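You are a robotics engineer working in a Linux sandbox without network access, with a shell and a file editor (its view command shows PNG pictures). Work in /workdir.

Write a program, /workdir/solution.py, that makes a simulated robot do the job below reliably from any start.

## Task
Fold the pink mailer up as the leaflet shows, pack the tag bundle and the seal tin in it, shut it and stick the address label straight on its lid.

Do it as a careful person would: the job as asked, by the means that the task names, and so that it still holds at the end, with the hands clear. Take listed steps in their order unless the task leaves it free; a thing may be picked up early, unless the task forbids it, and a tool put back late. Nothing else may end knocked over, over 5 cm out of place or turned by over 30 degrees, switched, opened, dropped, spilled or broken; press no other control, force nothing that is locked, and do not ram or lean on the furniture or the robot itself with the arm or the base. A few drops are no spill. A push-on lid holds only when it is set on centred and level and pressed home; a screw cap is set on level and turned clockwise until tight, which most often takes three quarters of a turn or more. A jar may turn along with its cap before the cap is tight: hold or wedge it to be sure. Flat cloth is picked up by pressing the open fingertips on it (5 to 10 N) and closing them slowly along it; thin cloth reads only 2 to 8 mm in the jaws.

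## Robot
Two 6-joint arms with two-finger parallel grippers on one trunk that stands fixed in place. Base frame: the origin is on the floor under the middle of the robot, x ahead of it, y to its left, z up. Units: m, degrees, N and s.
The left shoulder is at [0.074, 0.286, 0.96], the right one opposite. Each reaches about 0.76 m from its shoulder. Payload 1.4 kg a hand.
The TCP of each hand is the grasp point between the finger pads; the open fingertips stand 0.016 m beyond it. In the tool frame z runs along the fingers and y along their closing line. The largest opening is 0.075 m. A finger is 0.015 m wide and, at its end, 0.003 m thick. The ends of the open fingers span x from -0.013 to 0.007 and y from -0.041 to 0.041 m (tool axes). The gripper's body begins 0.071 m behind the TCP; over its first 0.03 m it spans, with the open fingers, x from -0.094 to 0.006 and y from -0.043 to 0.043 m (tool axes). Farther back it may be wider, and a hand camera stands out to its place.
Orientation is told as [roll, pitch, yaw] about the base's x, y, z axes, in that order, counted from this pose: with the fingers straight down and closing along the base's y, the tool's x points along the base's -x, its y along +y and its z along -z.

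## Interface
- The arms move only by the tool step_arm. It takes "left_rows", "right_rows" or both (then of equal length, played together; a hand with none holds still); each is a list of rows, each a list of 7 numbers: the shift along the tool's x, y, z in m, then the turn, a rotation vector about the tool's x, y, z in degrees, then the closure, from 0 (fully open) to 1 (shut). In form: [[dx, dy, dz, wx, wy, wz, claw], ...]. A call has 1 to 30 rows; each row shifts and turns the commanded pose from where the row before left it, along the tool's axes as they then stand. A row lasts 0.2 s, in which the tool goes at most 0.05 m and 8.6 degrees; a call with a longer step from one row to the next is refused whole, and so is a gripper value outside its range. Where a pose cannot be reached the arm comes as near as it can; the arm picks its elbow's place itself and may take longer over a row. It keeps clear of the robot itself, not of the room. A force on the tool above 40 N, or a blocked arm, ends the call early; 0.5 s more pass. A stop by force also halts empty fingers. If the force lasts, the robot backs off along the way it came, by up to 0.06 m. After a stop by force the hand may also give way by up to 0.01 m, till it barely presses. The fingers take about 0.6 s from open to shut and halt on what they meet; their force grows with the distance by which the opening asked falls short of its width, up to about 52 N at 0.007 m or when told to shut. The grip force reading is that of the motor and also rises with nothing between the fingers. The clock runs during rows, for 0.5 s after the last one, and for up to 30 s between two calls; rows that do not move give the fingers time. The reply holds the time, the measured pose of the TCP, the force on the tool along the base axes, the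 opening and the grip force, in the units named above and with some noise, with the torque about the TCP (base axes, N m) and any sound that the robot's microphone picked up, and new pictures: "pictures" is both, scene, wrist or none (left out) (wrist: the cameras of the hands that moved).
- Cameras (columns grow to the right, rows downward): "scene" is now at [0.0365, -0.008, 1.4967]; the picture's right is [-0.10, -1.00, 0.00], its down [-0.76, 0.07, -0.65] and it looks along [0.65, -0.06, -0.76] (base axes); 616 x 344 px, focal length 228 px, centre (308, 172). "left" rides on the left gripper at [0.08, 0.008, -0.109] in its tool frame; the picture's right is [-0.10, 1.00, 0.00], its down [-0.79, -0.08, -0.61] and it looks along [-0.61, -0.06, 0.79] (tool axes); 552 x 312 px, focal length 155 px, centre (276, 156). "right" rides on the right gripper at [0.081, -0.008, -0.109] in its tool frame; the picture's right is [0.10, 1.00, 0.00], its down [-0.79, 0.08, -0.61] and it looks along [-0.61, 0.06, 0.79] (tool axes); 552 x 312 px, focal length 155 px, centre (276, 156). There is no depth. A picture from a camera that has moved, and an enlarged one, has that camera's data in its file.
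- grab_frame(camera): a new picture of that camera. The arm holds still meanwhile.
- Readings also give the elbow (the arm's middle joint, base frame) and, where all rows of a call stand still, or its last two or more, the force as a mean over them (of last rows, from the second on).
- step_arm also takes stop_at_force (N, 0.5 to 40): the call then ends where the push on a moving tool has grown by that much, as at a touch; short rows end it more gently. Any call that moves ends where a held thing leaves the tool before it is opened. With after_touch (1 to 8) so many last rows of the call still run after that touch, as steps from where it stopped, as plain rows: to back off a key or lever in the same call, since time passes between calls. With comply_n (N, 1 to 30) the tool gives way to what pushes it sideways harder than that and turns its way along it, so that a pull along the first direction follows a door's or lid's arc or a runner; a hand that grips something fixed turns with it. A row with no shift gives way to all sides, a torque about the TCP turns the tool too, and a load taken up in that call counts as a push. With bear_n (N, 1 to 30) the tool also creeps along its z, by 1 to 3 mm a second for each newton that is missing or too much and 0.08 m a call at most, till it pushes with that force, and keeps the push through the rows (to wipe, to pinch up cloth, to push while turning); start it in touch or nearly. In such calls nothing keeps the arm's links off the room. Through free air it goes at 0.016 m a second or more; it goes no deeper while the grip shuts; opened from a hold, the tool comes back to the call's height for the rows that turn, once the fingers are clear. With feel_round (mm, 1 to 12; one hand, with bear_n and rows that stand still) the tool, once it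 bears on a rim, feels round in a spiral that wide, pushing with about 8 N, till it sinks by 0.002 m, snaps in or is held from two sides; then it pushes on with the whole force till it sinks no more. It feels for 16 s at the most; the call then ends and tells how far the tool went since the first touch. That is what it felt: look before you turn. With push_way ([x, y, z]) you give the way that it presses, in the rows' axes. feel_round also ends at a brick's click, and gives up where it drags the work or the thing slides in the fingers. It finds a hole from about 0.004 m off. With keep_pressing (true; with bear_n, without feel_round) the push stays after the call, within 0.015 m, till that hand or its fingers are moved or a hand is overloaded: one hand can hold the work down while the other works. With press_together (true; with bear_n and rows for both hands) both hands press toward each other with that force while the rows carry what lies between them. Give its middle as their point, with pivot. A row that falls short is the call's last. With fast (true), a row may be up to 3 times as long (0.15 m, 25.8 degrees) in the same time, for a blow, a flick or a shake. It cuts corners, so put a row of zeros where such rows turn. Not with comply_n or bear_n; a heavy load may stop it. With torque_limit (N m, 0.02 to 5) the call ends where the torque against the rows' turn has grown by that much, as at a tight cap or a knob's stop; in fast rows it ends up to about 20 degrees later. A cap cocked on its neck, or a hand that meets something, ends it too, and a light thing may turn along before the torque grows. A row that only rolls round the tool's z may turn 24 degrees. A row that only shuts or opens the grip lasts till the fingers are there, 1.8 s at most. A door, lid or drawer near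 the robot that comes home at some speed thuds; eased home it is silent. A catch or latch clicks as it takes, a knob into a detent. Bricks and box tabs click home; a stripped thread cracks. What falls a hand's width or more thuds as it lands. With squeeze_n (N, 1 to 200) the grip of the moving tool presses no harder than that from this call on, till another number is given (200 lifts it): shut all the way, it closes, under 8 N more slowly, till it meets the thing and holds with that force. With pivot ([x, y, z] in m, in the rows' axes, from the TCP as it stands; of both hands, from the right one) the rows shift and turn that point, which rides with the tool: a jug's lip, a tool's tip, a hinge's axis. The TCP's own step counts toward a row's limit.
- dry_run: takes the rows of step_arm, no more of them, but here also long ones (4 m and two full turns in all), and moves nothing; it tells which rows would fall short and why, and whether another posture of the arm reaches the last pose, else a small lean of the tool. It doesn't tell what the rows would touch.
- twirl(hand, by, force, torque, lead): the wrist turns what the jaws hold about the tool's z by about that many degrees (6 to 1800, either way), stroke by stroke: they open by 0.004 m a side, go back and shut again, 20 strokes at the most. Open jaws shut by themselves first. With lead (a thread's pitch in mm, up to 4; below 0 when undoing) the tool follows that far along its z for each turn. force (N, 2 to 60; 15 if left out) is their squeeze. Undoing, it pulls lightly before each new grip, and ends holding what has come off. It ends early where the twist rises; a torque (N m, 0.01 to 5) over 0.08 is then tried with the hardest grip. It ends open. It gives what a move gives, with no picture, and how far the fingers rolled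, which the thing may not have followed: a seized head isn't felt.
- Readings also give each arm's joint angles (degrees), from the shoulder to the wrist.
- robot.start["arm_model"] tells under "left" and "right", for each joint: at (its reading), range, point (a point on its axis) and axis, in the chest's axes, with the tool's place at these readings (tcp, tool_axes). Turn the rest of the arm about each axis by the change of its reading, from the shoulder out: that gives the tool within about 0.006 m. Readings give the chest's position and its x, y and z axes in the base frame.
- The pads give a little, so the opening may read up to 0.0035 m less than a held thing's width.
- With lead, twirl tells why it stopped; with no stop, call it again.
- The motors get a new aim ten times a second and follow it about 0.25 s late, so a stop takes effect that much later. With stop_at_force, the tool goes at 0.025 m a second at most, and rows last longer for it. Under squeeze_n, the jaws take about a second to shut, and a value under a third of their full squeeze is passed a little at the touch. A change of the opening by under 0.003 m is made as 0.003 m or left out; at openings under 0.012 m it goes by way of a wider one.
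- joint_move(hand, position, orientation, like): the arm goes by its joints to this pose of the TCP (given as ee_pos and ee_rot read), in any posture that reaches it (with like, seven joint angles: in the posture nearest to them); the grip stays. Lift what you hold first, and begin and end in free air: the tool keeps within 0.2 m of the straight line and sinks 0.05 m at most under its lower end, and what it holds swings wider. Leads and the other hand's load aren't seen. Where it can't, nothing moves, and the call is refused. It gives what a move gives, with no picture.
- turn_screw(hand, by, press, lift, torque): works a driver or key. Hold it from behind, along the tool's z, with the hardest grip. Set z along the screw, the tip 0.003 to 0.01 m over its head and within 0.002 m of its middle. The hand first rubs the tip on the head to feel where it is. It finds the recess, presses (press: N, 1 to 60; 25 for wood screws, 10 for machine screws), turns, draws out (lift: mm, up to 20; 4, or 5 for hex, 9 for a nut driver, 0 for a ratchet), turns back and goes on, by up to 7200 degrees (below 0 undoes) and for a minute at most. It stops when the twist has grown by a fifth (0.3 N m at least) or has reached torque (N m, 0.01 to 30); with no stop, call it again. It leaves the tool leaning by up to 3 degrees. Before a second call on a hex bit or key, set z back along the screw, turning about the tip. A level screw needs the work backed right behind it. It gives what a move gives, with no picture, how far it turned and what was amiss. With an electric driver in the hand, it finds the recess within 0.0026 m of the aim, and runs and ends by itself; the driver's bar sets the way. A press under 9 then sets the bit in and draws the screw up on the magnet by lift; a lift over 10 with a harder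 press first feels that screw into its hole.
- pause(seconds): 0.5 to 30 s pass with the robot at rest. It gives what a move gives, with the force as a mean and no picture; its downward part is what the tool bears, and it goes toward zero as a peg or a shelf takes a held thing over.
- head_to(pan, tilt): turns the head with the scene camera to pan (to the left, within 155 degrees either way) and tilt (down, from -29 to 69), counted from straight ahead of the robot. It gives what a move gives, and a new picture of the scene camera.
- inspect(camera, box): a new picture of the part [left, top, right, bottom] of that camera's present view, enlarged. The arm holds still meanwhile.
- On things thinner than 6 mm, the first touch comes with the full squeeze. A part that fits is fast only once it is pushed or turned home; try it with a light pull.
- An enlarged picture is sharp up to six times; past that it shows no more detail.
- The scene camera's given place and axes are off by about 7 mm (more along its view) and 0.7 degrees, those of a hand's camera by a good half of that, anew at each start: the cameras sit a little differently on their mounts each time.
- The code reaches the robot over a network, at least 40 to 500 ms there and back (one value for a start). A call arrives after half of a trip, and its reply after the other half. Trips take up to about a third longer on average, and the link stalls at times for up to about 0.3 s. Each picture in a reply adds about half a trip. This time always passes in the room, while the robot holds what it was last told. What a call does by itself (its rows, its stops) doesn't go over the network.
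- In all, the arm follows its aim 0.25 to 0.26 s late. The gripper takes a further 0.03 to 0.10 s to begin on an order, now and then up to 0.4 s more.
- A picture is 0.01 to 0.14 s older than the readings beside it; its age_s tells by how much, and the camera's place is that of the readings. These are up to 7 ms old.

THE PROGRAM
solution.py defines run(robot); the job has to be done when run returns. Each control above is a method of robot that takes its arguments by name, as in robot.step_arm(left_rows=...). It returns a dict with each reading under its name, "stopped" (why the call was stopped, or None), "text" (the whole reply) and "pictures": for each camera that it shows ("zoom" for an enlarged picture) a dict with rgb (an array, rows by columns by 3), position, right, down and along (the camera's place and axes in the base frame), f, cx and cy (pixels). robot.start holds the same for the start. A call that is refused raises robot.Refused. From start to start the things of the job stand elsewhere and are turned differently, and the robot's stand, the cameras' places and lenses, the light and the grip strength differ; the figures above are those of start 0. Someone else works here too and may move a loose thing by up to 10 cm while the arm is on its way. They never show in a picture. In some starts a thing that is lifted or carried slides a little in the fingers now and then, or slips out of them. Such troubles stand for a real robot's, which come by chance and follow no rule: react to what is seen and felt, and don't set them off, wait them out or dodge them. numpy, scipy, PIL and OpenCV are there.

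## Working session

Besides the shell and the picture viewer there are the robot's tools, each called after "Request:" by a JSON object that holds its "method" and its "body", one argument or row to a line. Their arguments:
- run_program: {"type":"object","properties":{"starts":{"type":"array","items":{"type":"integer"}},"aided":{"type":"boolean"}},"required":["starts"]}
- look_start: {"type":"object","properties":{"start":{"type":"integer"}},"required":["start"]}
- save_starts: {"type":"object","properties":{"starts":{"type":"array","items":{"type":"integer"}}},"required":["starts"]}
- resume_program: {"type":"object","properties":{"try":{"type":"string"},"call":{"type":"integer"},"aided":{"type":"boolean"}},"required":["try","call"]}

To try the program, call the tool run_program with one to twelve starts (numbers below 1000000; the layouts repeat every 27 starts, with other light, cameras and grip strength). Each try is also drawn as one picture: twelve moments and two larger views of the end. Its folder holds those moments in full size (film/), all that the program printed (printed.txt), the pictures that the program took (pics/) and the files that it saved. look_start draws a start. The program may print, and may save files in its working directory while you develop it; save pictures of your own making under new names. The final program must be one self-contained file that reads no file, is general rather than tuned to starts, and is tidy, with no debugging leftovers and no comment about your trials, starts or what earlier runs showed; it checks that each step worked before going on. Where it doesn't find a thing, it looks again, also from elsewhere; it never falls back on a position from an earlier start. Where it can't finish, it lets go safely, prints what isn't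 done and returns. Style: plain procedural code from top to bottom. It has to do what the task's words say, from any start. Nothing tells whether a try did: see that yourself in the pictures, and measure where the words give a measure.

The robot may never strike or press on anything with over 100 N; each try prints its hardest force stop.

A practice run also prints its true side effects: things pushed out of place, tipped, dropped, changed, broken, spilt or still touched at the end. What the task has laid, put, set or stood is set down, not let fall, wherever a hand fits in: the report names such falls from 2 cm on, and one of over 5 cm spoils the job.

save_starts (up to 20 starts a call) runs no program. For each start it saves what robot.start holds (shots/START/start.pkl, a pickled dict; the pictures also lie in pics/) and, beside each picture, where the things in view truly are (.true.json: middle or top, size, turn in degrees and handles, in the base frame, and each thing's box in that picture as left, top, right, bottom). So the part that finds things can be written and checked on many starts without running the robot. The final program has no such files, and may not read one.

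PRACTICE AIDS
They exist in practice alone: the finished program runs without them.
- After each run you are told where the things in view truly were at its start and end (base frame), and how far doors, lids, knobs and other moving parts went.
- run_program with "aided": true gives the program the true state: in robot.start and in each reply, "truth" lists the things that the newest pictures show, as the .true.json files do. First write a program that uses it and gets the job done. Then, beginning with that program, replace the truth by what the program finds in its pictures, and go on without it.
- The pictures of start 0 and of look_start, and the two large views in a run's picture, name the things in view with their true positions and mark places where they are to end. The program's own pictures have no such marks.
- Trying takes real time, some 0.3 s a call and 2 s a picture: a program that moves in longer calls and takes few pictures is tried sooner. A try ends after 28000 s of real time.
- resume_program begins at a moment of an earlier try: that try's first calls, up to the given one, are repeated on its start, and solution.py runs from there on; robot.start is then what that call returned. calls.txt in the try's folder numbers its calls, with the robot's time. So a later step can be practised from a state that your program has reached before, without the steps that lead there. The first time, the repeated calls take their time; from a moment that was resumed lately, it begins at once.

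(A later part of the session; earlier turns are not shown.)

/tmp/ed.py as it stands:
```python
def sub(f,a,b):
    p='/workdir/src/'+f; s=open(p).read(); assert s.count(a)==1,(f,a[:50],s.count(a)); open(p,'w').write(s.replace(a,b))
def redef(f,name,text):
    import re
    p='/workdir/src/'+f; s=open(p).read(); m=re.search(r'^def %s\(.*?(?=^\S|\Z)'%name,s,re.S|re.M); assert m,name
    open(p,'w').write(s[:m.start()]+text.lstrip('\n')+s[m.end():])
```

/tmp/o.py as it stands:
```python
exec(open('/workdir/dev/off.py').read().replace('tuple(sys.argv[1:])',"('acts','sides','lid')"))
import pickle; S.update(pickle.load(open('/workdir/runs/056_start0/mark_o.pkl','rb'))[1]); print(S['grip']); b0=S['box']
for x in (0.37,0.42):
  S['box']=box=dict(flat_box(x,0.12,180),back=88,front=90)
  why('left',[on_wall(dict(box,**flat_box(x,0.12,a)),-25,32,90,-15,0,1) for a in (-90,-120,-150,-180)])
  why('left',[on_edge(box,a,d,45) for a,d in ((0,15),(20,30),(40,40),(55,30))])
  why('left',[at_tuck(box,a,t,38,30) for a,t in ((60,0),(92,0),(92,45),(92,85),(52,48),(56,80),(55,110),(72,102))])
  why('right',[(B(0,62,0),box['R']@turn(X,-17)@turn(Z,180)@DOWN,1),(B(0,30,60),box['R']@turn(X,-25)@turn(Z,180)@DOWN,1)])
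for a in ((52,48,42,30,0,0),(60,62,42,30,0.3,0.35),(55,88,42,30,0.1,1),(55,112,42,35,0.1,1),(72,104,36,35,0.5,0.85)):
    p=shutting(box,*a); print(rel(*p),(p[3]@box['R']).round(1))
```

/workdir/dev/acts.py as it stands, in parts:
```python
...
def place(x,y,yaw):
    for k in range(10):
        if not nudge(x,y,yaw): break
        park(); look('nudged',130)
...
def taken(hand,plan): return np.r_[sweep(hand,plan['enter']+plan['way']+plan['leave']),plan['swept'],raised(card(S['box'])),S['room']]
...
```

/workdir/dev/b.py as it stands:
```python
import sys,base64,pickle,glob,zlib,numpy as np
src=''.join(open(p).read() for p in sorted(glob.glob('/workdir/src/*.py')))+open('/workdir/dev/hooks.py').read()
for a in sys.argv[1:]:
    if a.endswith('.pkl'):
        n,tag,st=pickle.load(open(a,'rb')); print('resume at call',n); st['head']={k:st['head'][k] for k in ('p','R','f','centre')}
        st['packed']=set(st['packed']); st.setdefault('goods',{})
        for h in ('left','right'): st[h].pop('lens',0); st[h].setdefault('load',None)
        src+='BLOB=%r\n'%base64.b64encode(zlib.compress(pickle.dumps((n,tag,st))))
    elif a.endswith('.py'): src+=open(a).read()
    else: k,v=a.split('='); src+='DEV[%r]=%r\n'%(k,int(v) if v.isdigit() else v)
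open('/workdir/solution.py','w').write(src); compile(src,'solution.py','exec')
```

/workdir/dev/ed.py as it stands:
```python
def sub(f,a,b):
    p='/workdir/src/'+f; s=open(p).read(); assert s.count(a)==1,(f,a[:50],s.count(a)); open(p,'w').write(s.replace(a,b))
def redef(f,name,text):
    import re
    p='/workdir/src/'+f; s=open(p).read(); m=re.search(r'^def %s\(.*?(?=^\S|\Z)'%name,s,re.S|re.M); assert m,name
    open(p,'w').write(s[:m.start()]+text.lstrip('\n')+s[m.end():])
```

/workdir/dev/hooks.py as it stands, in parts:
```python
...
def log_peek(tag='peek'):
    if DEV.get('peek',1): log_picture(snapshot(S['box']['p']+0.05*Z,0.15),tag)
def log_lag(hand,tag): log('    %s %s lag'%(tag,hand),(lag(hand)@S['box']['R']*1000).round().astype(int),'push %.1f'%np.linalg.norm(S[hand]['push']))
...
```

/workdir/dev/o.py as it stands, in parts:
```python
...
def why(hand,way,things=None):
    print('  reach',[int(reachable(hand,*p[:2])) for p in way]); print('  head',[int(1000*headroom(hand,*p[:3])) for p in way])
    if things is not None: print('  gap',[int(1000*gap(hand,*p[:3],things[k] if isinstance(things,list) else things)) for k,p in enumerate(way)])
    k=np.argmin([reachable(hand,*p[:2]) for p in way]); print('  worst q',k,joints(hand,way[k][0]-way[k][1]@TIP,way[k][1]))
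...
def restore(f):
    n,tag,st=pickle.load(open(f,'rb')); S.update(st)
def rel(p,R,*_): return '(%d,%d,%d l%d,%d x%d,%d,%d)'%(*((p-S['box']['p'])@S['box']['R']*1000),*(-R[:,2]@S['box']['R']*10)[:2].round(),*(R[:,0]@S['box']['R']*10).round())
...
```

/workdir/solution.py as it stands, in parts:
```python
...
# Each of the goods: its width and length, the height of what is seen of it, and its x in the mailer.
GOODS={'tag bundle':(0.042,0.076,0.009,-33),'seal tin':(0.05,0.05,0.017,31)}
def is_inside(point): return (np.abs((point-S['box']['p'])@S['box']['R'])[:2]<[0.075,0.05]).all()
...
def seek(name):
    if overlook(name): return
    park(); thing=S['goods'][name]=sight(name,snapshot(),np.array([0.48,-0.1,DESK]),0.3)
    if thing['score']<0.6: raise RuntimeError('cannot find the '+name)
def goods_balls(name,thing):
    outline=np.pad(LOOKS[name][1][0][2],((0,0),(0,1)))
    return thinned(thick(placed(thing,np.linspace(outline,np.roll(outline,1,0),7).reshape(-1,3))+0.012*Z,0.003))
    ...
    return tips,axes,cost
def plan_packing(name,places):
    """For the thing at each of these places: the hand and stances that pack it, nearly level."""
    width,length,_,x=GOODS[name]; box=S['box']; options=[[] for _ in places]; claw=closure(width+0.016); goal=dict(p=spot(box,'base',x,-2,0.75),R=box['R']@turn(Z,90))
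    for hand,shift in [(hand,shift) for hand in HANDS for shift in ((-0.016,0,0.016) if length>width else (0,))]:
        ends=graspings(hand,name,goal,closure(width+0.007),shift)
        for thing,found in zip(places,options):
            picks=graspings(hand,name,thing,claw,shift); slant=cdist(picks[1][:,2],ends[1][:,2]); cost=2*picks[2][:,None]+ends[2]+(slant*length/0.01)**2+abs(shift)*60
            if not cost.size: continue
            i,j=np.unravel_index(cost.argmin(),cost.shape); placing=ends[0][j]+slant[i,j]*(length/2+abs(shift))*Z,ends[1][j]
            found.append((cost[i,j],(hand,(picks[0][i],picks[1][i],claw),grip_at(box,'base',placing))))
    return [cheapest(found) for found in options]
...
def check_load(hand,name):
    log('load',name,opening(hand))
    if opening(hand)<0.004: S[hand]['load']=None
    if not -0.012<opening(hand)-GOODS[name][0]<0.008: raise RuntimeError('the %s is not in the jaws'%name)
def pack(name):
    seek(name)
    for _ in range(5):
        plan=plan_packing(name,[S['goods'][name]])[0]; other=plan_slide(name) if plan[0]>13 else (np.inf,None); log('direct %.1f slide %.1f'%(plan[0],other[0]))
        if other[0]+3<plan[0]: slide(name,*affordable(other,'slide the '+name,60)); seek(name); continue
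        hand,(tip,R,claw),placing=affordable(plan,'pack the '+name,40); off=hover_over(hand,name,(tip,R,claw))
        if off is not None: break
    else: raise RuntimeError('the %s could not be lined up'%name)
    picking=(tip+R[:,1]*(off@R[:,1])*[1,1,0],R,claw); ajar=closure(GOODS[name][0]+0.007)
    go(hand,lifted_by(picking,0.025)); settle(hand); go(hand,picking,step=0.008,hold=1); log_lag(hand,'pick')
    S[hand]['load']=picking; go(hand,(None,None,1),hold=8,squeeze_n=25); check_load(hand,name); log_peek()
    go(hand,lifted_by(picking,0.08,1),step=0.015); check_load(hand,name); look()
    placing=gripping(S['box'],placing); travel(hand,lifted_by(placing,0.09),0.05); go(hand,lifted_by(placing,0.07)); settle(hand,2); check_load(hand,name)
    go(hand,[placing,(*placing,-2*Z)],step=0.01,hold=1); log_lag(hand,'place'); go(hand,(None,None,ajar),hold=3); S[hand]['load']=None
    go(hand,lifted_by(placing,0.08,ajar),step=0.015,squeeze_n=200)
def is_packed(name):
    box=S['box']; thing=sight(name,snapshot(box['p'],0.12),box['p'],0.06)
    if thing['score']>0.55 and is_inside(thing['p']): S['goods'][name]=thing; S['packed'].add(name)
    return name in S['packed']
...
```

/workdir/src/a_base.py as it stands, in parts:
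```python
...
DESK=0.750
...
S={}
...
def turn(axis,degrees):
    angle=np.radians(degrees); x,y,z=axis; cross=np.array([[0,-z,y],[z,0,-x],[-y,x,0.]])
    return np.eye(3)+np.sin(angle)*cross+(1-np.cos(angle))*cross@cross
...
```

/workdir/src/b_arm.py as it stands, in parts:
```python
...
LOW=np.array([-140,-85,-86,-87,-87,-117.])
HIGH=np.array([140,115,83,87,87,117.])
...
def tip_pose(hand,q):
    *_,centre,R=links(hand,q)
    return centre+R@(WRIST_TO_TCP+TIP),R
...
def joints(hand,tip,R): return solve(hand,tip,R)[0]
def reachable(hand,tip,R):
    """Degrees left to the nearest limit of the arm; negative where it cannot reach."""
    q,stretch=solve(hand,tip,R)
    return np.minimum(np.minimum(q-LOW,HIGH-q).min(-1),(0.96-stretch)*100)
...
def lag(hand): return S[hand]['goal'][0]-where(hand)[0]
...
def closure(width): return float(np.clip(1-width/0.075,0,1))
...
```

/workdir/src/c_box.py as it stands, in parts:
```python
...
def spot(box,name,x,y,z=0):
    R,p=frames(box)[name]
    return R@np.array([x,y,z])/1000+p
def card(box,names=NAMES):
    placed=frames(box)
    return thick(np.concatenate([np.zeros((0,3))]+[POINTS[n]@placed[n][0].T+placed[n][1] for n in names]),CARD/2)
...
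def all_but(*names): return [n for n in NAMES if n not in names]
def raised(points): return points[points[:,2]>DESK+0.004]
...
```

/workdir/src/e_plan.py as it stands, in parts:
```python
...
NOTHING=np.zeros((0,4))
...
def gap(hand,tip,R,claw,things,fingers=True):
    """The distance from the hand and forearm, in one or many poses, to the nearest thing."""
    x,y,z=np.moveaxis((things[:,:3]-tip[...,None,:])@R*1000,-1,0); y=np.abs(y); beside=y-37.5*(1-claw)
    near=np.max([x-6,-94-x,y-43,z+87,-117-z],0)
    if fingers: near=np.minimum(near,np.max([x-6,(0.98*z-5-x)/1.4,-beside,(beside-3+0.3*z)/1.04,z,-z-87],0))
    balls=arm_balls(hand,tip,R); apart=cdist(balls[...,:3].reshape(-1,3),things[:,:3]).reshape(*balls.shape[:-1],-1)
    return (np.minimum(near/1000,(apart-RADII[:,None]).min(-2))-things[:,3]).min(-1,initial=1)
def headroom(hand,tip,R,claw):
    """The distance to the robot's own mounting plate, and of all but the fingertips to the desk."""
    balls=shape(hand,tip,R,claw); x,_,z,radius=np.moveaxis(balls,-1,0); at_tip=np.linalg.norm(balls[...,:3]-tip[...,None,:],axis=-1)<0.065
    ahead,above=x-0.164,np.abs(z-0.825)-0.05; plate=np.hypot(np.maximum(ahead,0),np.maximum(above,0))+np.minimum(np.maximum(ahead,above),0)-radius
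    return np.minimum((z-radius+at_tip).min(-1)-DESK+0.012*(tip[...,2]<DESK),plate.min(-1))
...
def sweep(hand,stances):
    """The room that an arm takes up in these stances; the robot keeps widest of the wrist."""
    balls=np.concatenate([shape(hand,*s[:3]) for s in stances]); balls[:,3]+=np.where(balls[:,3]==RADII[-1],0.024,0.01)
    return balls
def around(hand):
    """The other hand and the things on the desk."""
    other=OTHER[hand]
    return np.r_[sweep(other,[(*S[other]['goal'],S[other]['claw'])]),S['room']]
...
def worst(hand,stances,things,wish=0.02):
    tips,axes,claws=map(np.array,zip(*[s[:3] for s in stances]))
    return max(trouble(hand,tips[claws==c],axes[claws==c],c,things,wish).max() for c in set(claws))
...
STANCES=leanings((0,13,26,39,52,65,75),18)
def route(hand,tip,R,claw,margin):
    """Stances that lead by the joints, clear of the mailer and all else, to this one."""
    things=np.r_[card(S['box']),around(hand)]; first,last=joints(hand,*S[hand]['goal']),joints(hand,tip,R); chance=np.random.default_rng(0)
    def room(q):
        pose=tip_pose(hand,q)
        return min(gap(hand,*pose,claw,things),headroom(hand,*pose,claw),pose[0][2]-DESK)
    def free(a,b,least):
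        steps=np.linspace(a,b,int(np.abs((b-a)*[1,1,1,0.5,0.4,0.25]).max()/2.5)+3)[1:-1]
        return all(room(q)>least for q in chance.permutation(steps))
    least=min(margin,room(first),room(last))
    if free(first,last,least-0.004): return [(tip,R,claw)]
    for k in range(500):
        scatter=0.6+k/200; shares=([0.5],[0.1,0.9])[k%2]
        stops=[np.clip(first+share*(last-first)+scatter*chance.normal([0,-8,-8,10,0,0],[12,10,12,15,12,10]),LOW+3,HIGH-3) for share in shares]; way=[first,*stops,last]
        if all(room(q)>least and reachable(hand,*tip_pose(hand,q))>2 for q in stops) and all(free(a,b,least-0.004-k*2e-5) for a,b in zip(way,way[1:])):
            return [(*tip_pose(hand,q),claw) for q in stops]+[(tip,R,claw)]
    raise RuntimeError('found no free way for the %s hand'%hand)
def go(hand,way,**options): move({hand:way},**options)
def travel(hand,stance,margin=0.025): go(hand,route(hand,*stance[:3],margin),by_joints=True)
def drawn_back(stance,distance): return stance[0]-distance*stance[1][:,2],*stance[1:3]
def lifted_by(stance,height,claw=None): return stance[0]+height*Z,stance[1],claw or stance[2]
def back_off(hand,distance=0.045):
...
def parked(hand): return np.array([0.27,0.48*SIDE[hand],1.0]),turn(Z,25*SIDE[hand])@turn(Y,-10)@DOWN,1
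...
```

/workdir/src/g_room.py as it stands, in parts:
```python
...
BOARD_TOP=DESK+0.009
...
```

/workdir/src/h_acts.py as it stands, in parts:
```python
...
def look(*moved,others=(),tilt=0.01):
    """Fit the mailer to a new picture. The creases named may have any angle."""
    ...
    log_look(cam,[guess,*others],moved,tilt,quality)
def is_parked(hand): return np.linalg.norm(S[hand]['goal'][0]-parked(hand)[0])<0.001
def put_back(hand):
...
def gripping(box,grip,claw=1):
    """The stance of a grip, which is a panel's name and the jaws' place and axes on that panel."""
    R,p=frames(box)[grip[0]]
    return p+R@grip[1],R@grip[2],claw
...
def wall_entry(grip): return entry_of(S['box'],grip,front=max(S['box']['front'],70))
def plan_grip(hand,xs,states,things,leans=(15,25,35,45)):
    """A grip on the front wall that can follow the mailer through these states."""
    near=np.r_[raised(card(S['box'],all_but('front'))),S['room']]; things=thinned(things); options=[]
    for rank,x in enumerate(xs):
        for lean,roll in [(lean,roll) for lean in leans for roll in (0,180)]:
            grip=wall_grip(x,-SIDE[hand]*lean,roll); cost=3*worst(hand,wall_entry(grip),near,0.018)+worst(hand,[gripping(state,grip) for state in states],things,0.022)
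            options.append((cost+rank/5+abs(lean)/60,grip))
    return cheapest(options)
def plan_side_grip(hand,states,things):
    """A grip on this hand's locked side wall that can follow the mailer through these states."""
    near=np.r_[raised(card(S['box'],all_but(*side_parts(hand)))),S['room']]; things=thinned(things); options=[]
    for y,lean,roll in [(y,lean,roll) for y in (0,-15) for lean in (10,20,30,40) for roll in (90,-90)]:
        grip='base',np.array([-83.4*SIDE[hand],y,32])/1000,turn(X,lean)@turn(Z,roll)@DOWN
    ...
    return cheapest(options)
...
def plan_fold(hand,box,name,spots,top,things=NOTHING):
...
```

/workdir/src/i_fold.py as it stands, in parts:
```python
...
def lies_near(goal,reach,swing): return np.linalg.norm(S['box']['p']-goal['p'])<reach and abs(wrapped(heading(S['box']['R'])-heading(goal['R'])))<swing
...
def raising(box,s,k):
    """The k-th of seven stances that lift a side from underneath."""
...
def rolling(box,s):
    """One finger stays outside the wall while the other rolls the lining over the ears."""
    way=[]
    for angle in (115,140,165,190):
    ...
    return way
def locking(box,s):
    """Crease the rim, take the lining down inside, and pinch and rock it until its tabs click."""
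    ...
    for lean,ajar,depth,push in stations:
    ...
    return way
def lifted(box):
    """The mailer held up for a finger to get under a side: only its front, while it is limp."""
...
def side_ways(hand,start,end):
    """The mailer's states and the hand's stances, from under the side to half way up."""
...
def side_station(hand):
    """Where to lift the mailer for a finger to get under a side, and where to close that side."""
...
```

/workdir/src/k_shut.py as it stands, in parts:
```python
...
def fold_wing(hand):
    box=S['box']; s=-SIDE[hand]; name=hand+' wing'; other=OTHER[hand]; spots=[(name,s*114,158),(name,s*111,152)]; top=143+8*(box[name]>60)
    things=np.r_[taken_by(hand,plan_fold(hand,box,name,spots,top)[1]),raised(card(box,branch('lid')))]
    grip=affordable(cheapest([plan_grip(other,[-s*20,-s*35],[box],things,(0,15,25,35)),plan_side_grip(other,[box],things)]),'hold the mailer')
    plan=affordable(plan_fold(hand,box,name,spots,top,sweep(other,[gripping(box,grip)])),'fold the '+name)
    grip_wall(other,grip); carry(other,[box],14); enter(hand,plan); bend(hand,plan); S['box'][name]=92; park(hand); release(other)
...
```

```bash
cd /workdir && cat > /tmp/e.py <<'E'
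exec(open('/workdir/dev/ed.py').read())
redef('e_plan.py','route','''def route(hand,tip,R,claw,margin):
    """Stances that lead by the joints to this one, keeping the margin except where an end lies closer."""
    things=np.r_[card(S['box']),around(hand)]; first,last=joints(hand,*S[hand]['goal']),joints(hand,tip,R); chance=np.random.default_rng(0)
    def room(q):
        pose=tip_pose(hand,q)
        return min(gap(hand,*pose,claw,things),headroom(hand,*pose,claw),pose[0][2]-DESK)
    def apart(a,b): return np.abs((b-a)*[1,1,1,0.5,0.4,0.25]).max()
    ends=[(q,room(q)) for q in (first,last)]
    def clear(q,k): return room(q)>min(margin,*(near+0.002*(1-k/400)*apart(q,end) for end,near in ends))-0.004-k*2e-5
    def free(way,k):
        steps=np.concatenate([np.linspace(a,b,int(apart(a,b)/2.5)+3)[1:-1] for a,b in zip(way,way[1:])])
        return all(clear(q,k) for q in chance.permutation(steps))
    if free([first,last],0): return [(tip,R,claw)]
    for k in range(450):
        scatter=0.6+k/250; shares=([0.5],[0.05,0.95],[0.2],[0.8],[0.2,0.8])[k%5]
        stops=[np.clip(first+share*(last-first)+scatter*chance.normal([0,-8,-8,10,0,0],[12,10,12,15,12,10]),LOW+3,HIGH-3) for share in shares]
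        if all(clear(q,k) and reachable(hand,*tip_pose(hand,q))>2 for q in stops) and free([first,*stops,last],k):
            log_if(k>100,'route',k)
            return [(*tip_pose(hand,q),claw) for q in stops]+[(tip,R,claw)]
    raise RuntimeError('found no free way for the %s hand'%hand)
''')
sub('k_shut.py',"plan_side_grip(other,[box],things)]),'hold the mailer')","plan_side_grip(other,[box],things)]),'hold the mailer',45)")
E
python3 /tmp/e.py; cat > /tmp/t4.py <<'E'
exec(open('/workdir/dev/o.py').read())
def log_if(c,*a):
    if a[0]=='route': print('   ',*a,end='')
def prof(hand,a,way):
    things=card(S['box']); qs=[joints(hand,*a[:2])]+[joints(hand,*w[:2]) for w in way]
    return [int(1000*gap(hand,*tip_pose(hand,q),a[2],things)) for u,v in zip(qs,qs[1:]) for q in np.linspace(u,v,7)[:-1]]
def show(mark,name,p,yaw,others={}):
    restore(mark); S['goods'].update(others); thing=S['goods'][name]=dict(p=np.array([*p,BOARD_TOP]),R=turn(Z,yaw))
    c,(hand,pick,grip)=plan_packing(name,[thing])[0]; st=gripping(S['box'],grip); w=GOODS[name][0]; cl=closure(w)
    a=lifted_by(pick,0.08,cl); b=lifted_by(st,0.09,cl)
    for x,y,m in ((a,b,0.05),(lifted_by(st,0.08,cl),parked(hand),0.025)):
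        S[hand]['goal']=x[:2]; t=time.time(); way=route(hand,*y,m); print(' %.1fs'%(time.time()-t),prof(hand,x,way))
    S[hand]['goal']=parked(hand)[:2]
show('runs/090_start8/mark_tag.pkl','tag bundle',(0.435,-0.153),3,{'seal tin':dict(p=np.array([.489,-.08,BOARD_TOP]),R=np.eye(3))})
show('runs/090_start8/mark_sea.pkl','seal tin',(0.489,-0.08),0)
show('runs/090_start10/mark_sea.pkl','seal tin',(0.368,-0.147),0)
show('runs/090_start1/mark_tag.pkl','tag bundle',(0.535,-0.26),33)
show('runs/090_start1/mark_sea.pkl','seal tin',(0.577,-0.325),0)
E
python3 /tmp/t4.py
```

```text
    route 6 0.0s [127, 114, 103, 114, 107, 99, 98, 85, 57, 57, 59, 91, 130, 107, 87, 68, 49, 29]
    route 41 0.1s [8, 19, 31, 44, 71, 103, 127, 25, 70, 167, 300, 399, 470, 478, 479, 479, 479, 477]
    route 16 0.0s [72, 66, 58, 52, 43, 55, 46, 30, 25, 24, 20, 20, 22, 18, 15, 12, 9, 5]
    route 26 0.1s [1, 1, 4, 10, 14, 18, 22, 35, 125, 230, 331, 423, 501, 509, 509, 507, 502, 497]
    route 44 0.1s [98, 96, 90, 86, 96, 106, 108, 102, 86, 67, 67, 60, 67, 55, 42, 30, 18, 14]
    route 6 0.0s [7, 10, 13, 24, 37, 47, 56, 41, 36, 42, 105, 167, 217, 220, 223, 226, 228, 230]
    route 231 0.3s [272, 297, 321, 343, 364, 383, 402, 309, 216, 133, 43, 32, 104, 88, 71, 53, 40, 22]
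    route 57 0.1s [5, 17, 29, 46, 68, 93, 124, 129, 197, 307, 401, 476]
    route 26 0.1s [286, 291, 293, 284, 271, 259, 274, 243, 222, 144, 116, 73, 111, 77, 33, 27, 17, 8]
    route 22 0.1s [2, 2, 7, 15, 26, 41, 62, 132, 197, 293, 375, 443]
```

```bash
cd /workdir && cat > /tmp/e.py <<'E'
exec(open('/workdir/dev/ed.py').read())
sub('j_pack.py',"GOODS={'tag bundle':(0.042,0.076,0.009,-33),'seal tin':(0.05,0.05,0.017,31)}","GOODS={'tag bundle':(0.042,0.076,0.009,-35),'seal tin':(0.05,0.05,0.017,26)}")
sub('j_pack.py','''def plan_packing(name,places):''','''def berth(name):
    """Where the thing is to lie in the mailer: at its usual x, or else where there is room."""
    width,_,_,usual=GOODS[name]; taken=np.concatenate([NOTHING]+[goods_balls(other,S['goods'][other]) for other in S['packed']])
    places=[spot(S['box'],'base',x,-2,0.75) for x in [side*(usual+more) for more in range(0,23,3) for side in (1,-1)]]
    return max(places,key=lambda place:min(cdist([place[:2]],taken[:,:2]).min(initial=1),width/2+0.009))
def plan_packing(name,places):''')
sub('j_pack.py',"width,length,_,x=GOODS[name]; box=S['box']; options=[[] for _ in places]; claw=closure(width+0.016); goal=dict(p=spot(box,'base',x,-2,0.75),R=","width,length,*_=GOODS[name]; box=S['box']; options=[[] for _ in places]; claw=closure(width+0.016); goal=dict(p=berth(name),R=")
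sub('j_pack.py',"""def pack(name):
    seek(name)
""","""def pack(name):
    for other in list(S['packed']): is_packed(other)
    seek(name)
""")
sub('j_pack.py',"check_load(hand,name); look()\n","check_load(hand,name); check_mailer()\n")
sub('j_pack.py',"log_lag(hand,'place'); go(hand,(None,None,ajar),hold=3); S[hand]['load']=None","log_lag(hand,'place'); log_peek()\n    if lag(hand)[2]<-0.019: raise RuntimeError('the %s met something'%name)\n    go(hand,(None,None,ajar),hold=3); S[hand]['load']=None")
sub('h_acts.py',"def is_parked(hand)",'''def check_mailer():
    """Look past the arms, whether the mailer still lies where it did."""
    before=S['box']; look()
    if S['seen'] and not lies_near(before,0.015,7): raise RuntimeError('the mailer has moved')
    S['box']=before
def is_parked(hand)''')
E
python3 /tmp/e.py; python3 /tmp/t2.py 2>&1 | grep -v '^    \(front\|back\)'; cat > /tmp/t5.py <<'E'
exec(open('/workdir/dev/o.py').read())
for st in (2,7,8,6):
    restore('runs/090_start%d/mark_over.pkl'%st); box=S['box']; box.update({'left wing':0}); low=dict(box,back=box['back']-6)
    c,plan=plan_fold('left',low,'back',[('lid',-66,toward_hinge)],152); print(c,[rel(*w) for w in plan['way']],[round(np.linalg.norm(w[3]),1) for w in plan['way']])
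    restore('runs/090_start%d/mark_sleft.pkl'%st); S['box'].update(lid=2); hand='left'; s=-1; other='right'
    start,end=side_station(hand); states=side_ways(hand,start,end)[0]
    things=np.r_[sweep(hand,[raising(end,s,4)]+rolling(end,s)+locking(end,s)),S['room']]; states=[lifted(start)]+states+[end]
    c,grip=plan_grip(other,[-s*20,-s*30,-s*40],states,things); print('hold',c,grip[1],rel(*gripping(end,grip)),'entry',3*worst(other,wall_entry(grip),np.r_[raised(card(S['box'],all_but('front'))),S['room']],0.018)); why(other,[gripping(b,grip) for b in states],things)
E
python3 /tmp/t5.py
```

```text
tag bundle cost 10.8 right place (-35,0,11 l2,-6 x1,-8,-6) y-axis [-0.99 -0.14  0.09] z [-0.15  0.59 -0.79] {'back': 88, 'lid': 9, 'left wing': 13}
    left wall [10, 13, 17, 20, 24]
    right wall [46, 52, 58, 63, 65]
    lid [13, 11, 10, 10, 8]
    left wing [23, 20, 31, 35, 38]
    right wing [42, 48, 54, 60, 67]
seal tin cost 17.5 right place (41,0,11 l-1,-5 x0,-9,-5) y-axis [-1.    0.   -0.09] z [ 0.08  0.5  -0.86] {'back': 88, 'lid': 9, 'left wing': 14}
    left wall [61, 68, 75, 80, 82]
    right wall [-4, 0, 4, 10, 24]
    lid [8, 6, 4, 2, 1]
    left wing [36, 43, 50, 56, 63]
    right wing [7, 7, 13, 18, 23]
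seal tin cost 8.0 left place (25,0,11 l2,-5 x5,-7,-5) y-axis [-0.86 -0.5  -0.09] z [-0.18  0.47 -0.86] {'back': 88, 'lid': 0, 'left wing': 78}
    left wall [45, 51, 57, 63, 69]
    right wall [2, 8, 13, 20, 27]
    lid [8, 4, 7, 9, 7]
    left wing [26, 31, 33, 41, 46]
    right wing [23, 26, 29, 32, 36]
tag bundle cost 26.0 right place (-35,16,18 l2,-7 x0,-7,-7) y-axis [-0.98 -0.14  0.17] z [-0.22  0.68 -0.7 ] {'back': 88, 'lid': 10, 'left wing': 0}
    left wall [13, 15, 16, 18, 31]
    right wall [36, 43, 51, 58, 66]
    lid [12, 10, 9, 7, 5]
    left wing [22, 27, 29, 29, 29]
    right wing [28, 35, 42, 50, 57]
seal tin cost 13.3 right place (35,0,11 l-1,-5 x-3,-8,-5) y-axis [-0.96  0.26  0.09] z [ 0.06  0.5  -0.86] {'back': 88, 'lid': 7, 'left wing': 0}
    left wall [46, 52, 57, 62, 68]
    right wall [-3, 2, 8, 15, 24]
    lid [4, 4, 3, 3, 1]
    left wing [66, 69, 72, 76, 79]
    right wing [15, 16, 17, 29, 34]
1.236029845873835 ['(-65,169,102 l-9,-1 x2,-10,0)', '(-66,122,137 l-9,-1 x2,-10,0)', '(-65,70,151 l-8,0 x1,-10,2)', '(-66,24,149 l-6,1 x1,-10,2)', '(-65,-7,115 l-5,3 x0,-9,4)', '(-65,-12,68 l-5,3 x0,-9,4)', '(-66,-10,36 l-5,3 x0,-9,4)'] [np.float64(0.0), np.float64(0.4), np.float64(0.8), np.float64(1.1), np.float64(1.3), np.float64(1.7), np.float64(2.2)]
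close the left side cost 0.7
hold 20.12097491306013 [ 0.03  -0.088  0.   ] (-4,-103,31 l7,-1 x7,-1,-7) entry 7.425385224229586
  reach [59, 57, 57, 57, 57, 57, 60]
  head [83, 40, 40, 40, 40, 40, 41]
  gap [-1, 11, 11, 11, 11, 11, 11]
  worst q 1 [ 53.906  31.657  28.087 -13.315  17.324 -34.111]
1.6462383215046 ['(-66,178,92 l-8,-2 x2,-10,0)', '(-66,129,134 l-6,-1 x1,-10,0)', '(-66,78,150 l-6,-1 x1,-10,0)', '(-65,29,149 l-6,-1 x1,-10,0)', '(-65,-5,119 l-6,1 x1,-10,2)', '(-66,-11,70 l-6,1 x1,-10,2)', '(-65,-10,37 l-6,1 x1,-10,2)'] [np.float64(0.0), np.float64(0.5), np.float64(0.9), np.float64(1.1), np.float64(1.2), np.float64(1.7), np.float64(2.2)]
close the left side cost 0.7
hold 17.43315479974774 [ 0.03  -0.088  0.   ] (35,-94,31 l7,-1 x7,-1,-7) entry 5.5722016621296735
  reach [62, 71, 71, 71, 71, 71, 62]
  head [83, 40, 40, 40, 40, 40, 41]
  gap [0, 19, 19, 19, 19, 19, 19]
  worst q 0 [ 53.236  39.865  -0.558  11.995  25.038 -27.847]
2.3026874713276775 ['(-66,181,91 l-6,-1 x8,-1,6)', '(-65,127,135 l-6,-1 x6,-7,4)', '(-66,74,151 l-4,1 x6,-7,4)', '(-65,27,149 l-4,1 x4,-9,3)', '(-65,-7,117 l-3,3 x4,-8,4)', '(-65,-13,68 l-3,3 x4,-8,4)', '(-66,-11,35 l-3,3 x4,-8,4)'] [np.float64(0.0), np.float64(0.4), np.float64(0.9), np.float64(1.1), np.float64(1.3), np.float64(1.7), np.float64(2.2)]
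close the left side cost 0.7
hold 18.864731498304344 [ 0.03  -0.088  0.   ] (25,-110,31 l7,-1 x7,-1,-7) entry 7.0037783606862485
  reach [62, 69, 69, 69, 69, 69, 62]
  head [83, 40, 40, 40, 40, 40, 41]
  gap [0, 18, 18, 18, 18, 18, 18]
  worst q 0 [ 52.482  38.304   2.092  11.183  25.508 -28.499]
3.2549014845889084 ['(-65,185,85 l-9,-3 x3,-9,1)', '(-66,134,132 l-9,-3 x2,-10,-2)', '(-66,80,150 l-8,-1 x1,-10,0)', '(-65,30,150 l-6,-1 x1,-10,0)', '(-66,-5,119 l-4,1 x1,-10,1)', '(-66,-12,71 l-4,1 x1,-10,1)', '(-66,-10,37 l-4,1 x1,-10,1)'] [np.float64(0.0), np.float64(0.5), np.float64(0.9), np.float64(1.1), np.float64(1.2), np.float64(1.7), np.float64(2.2)]
close the left side cost 0.7
hold 17.92817873941119 [ 0.03  -0.088  0.   ] (39,-104,31 l7,0 x7,0,-7) entry 6.0672256017931225
  reach [52, 68, 68, 68, 68, 68, 60]
  head [83, 40, 40, 40, 40, 40, 41]
  gap [0, 20, 20, 20, 20, 20, 20]
  worst q 0 [ 49.798  44.813  -9.571  17.387  27.157 -30.863]
```

```bash
cd /workdir && python3 dev/b.py once=0
```

```text
(no output)
```

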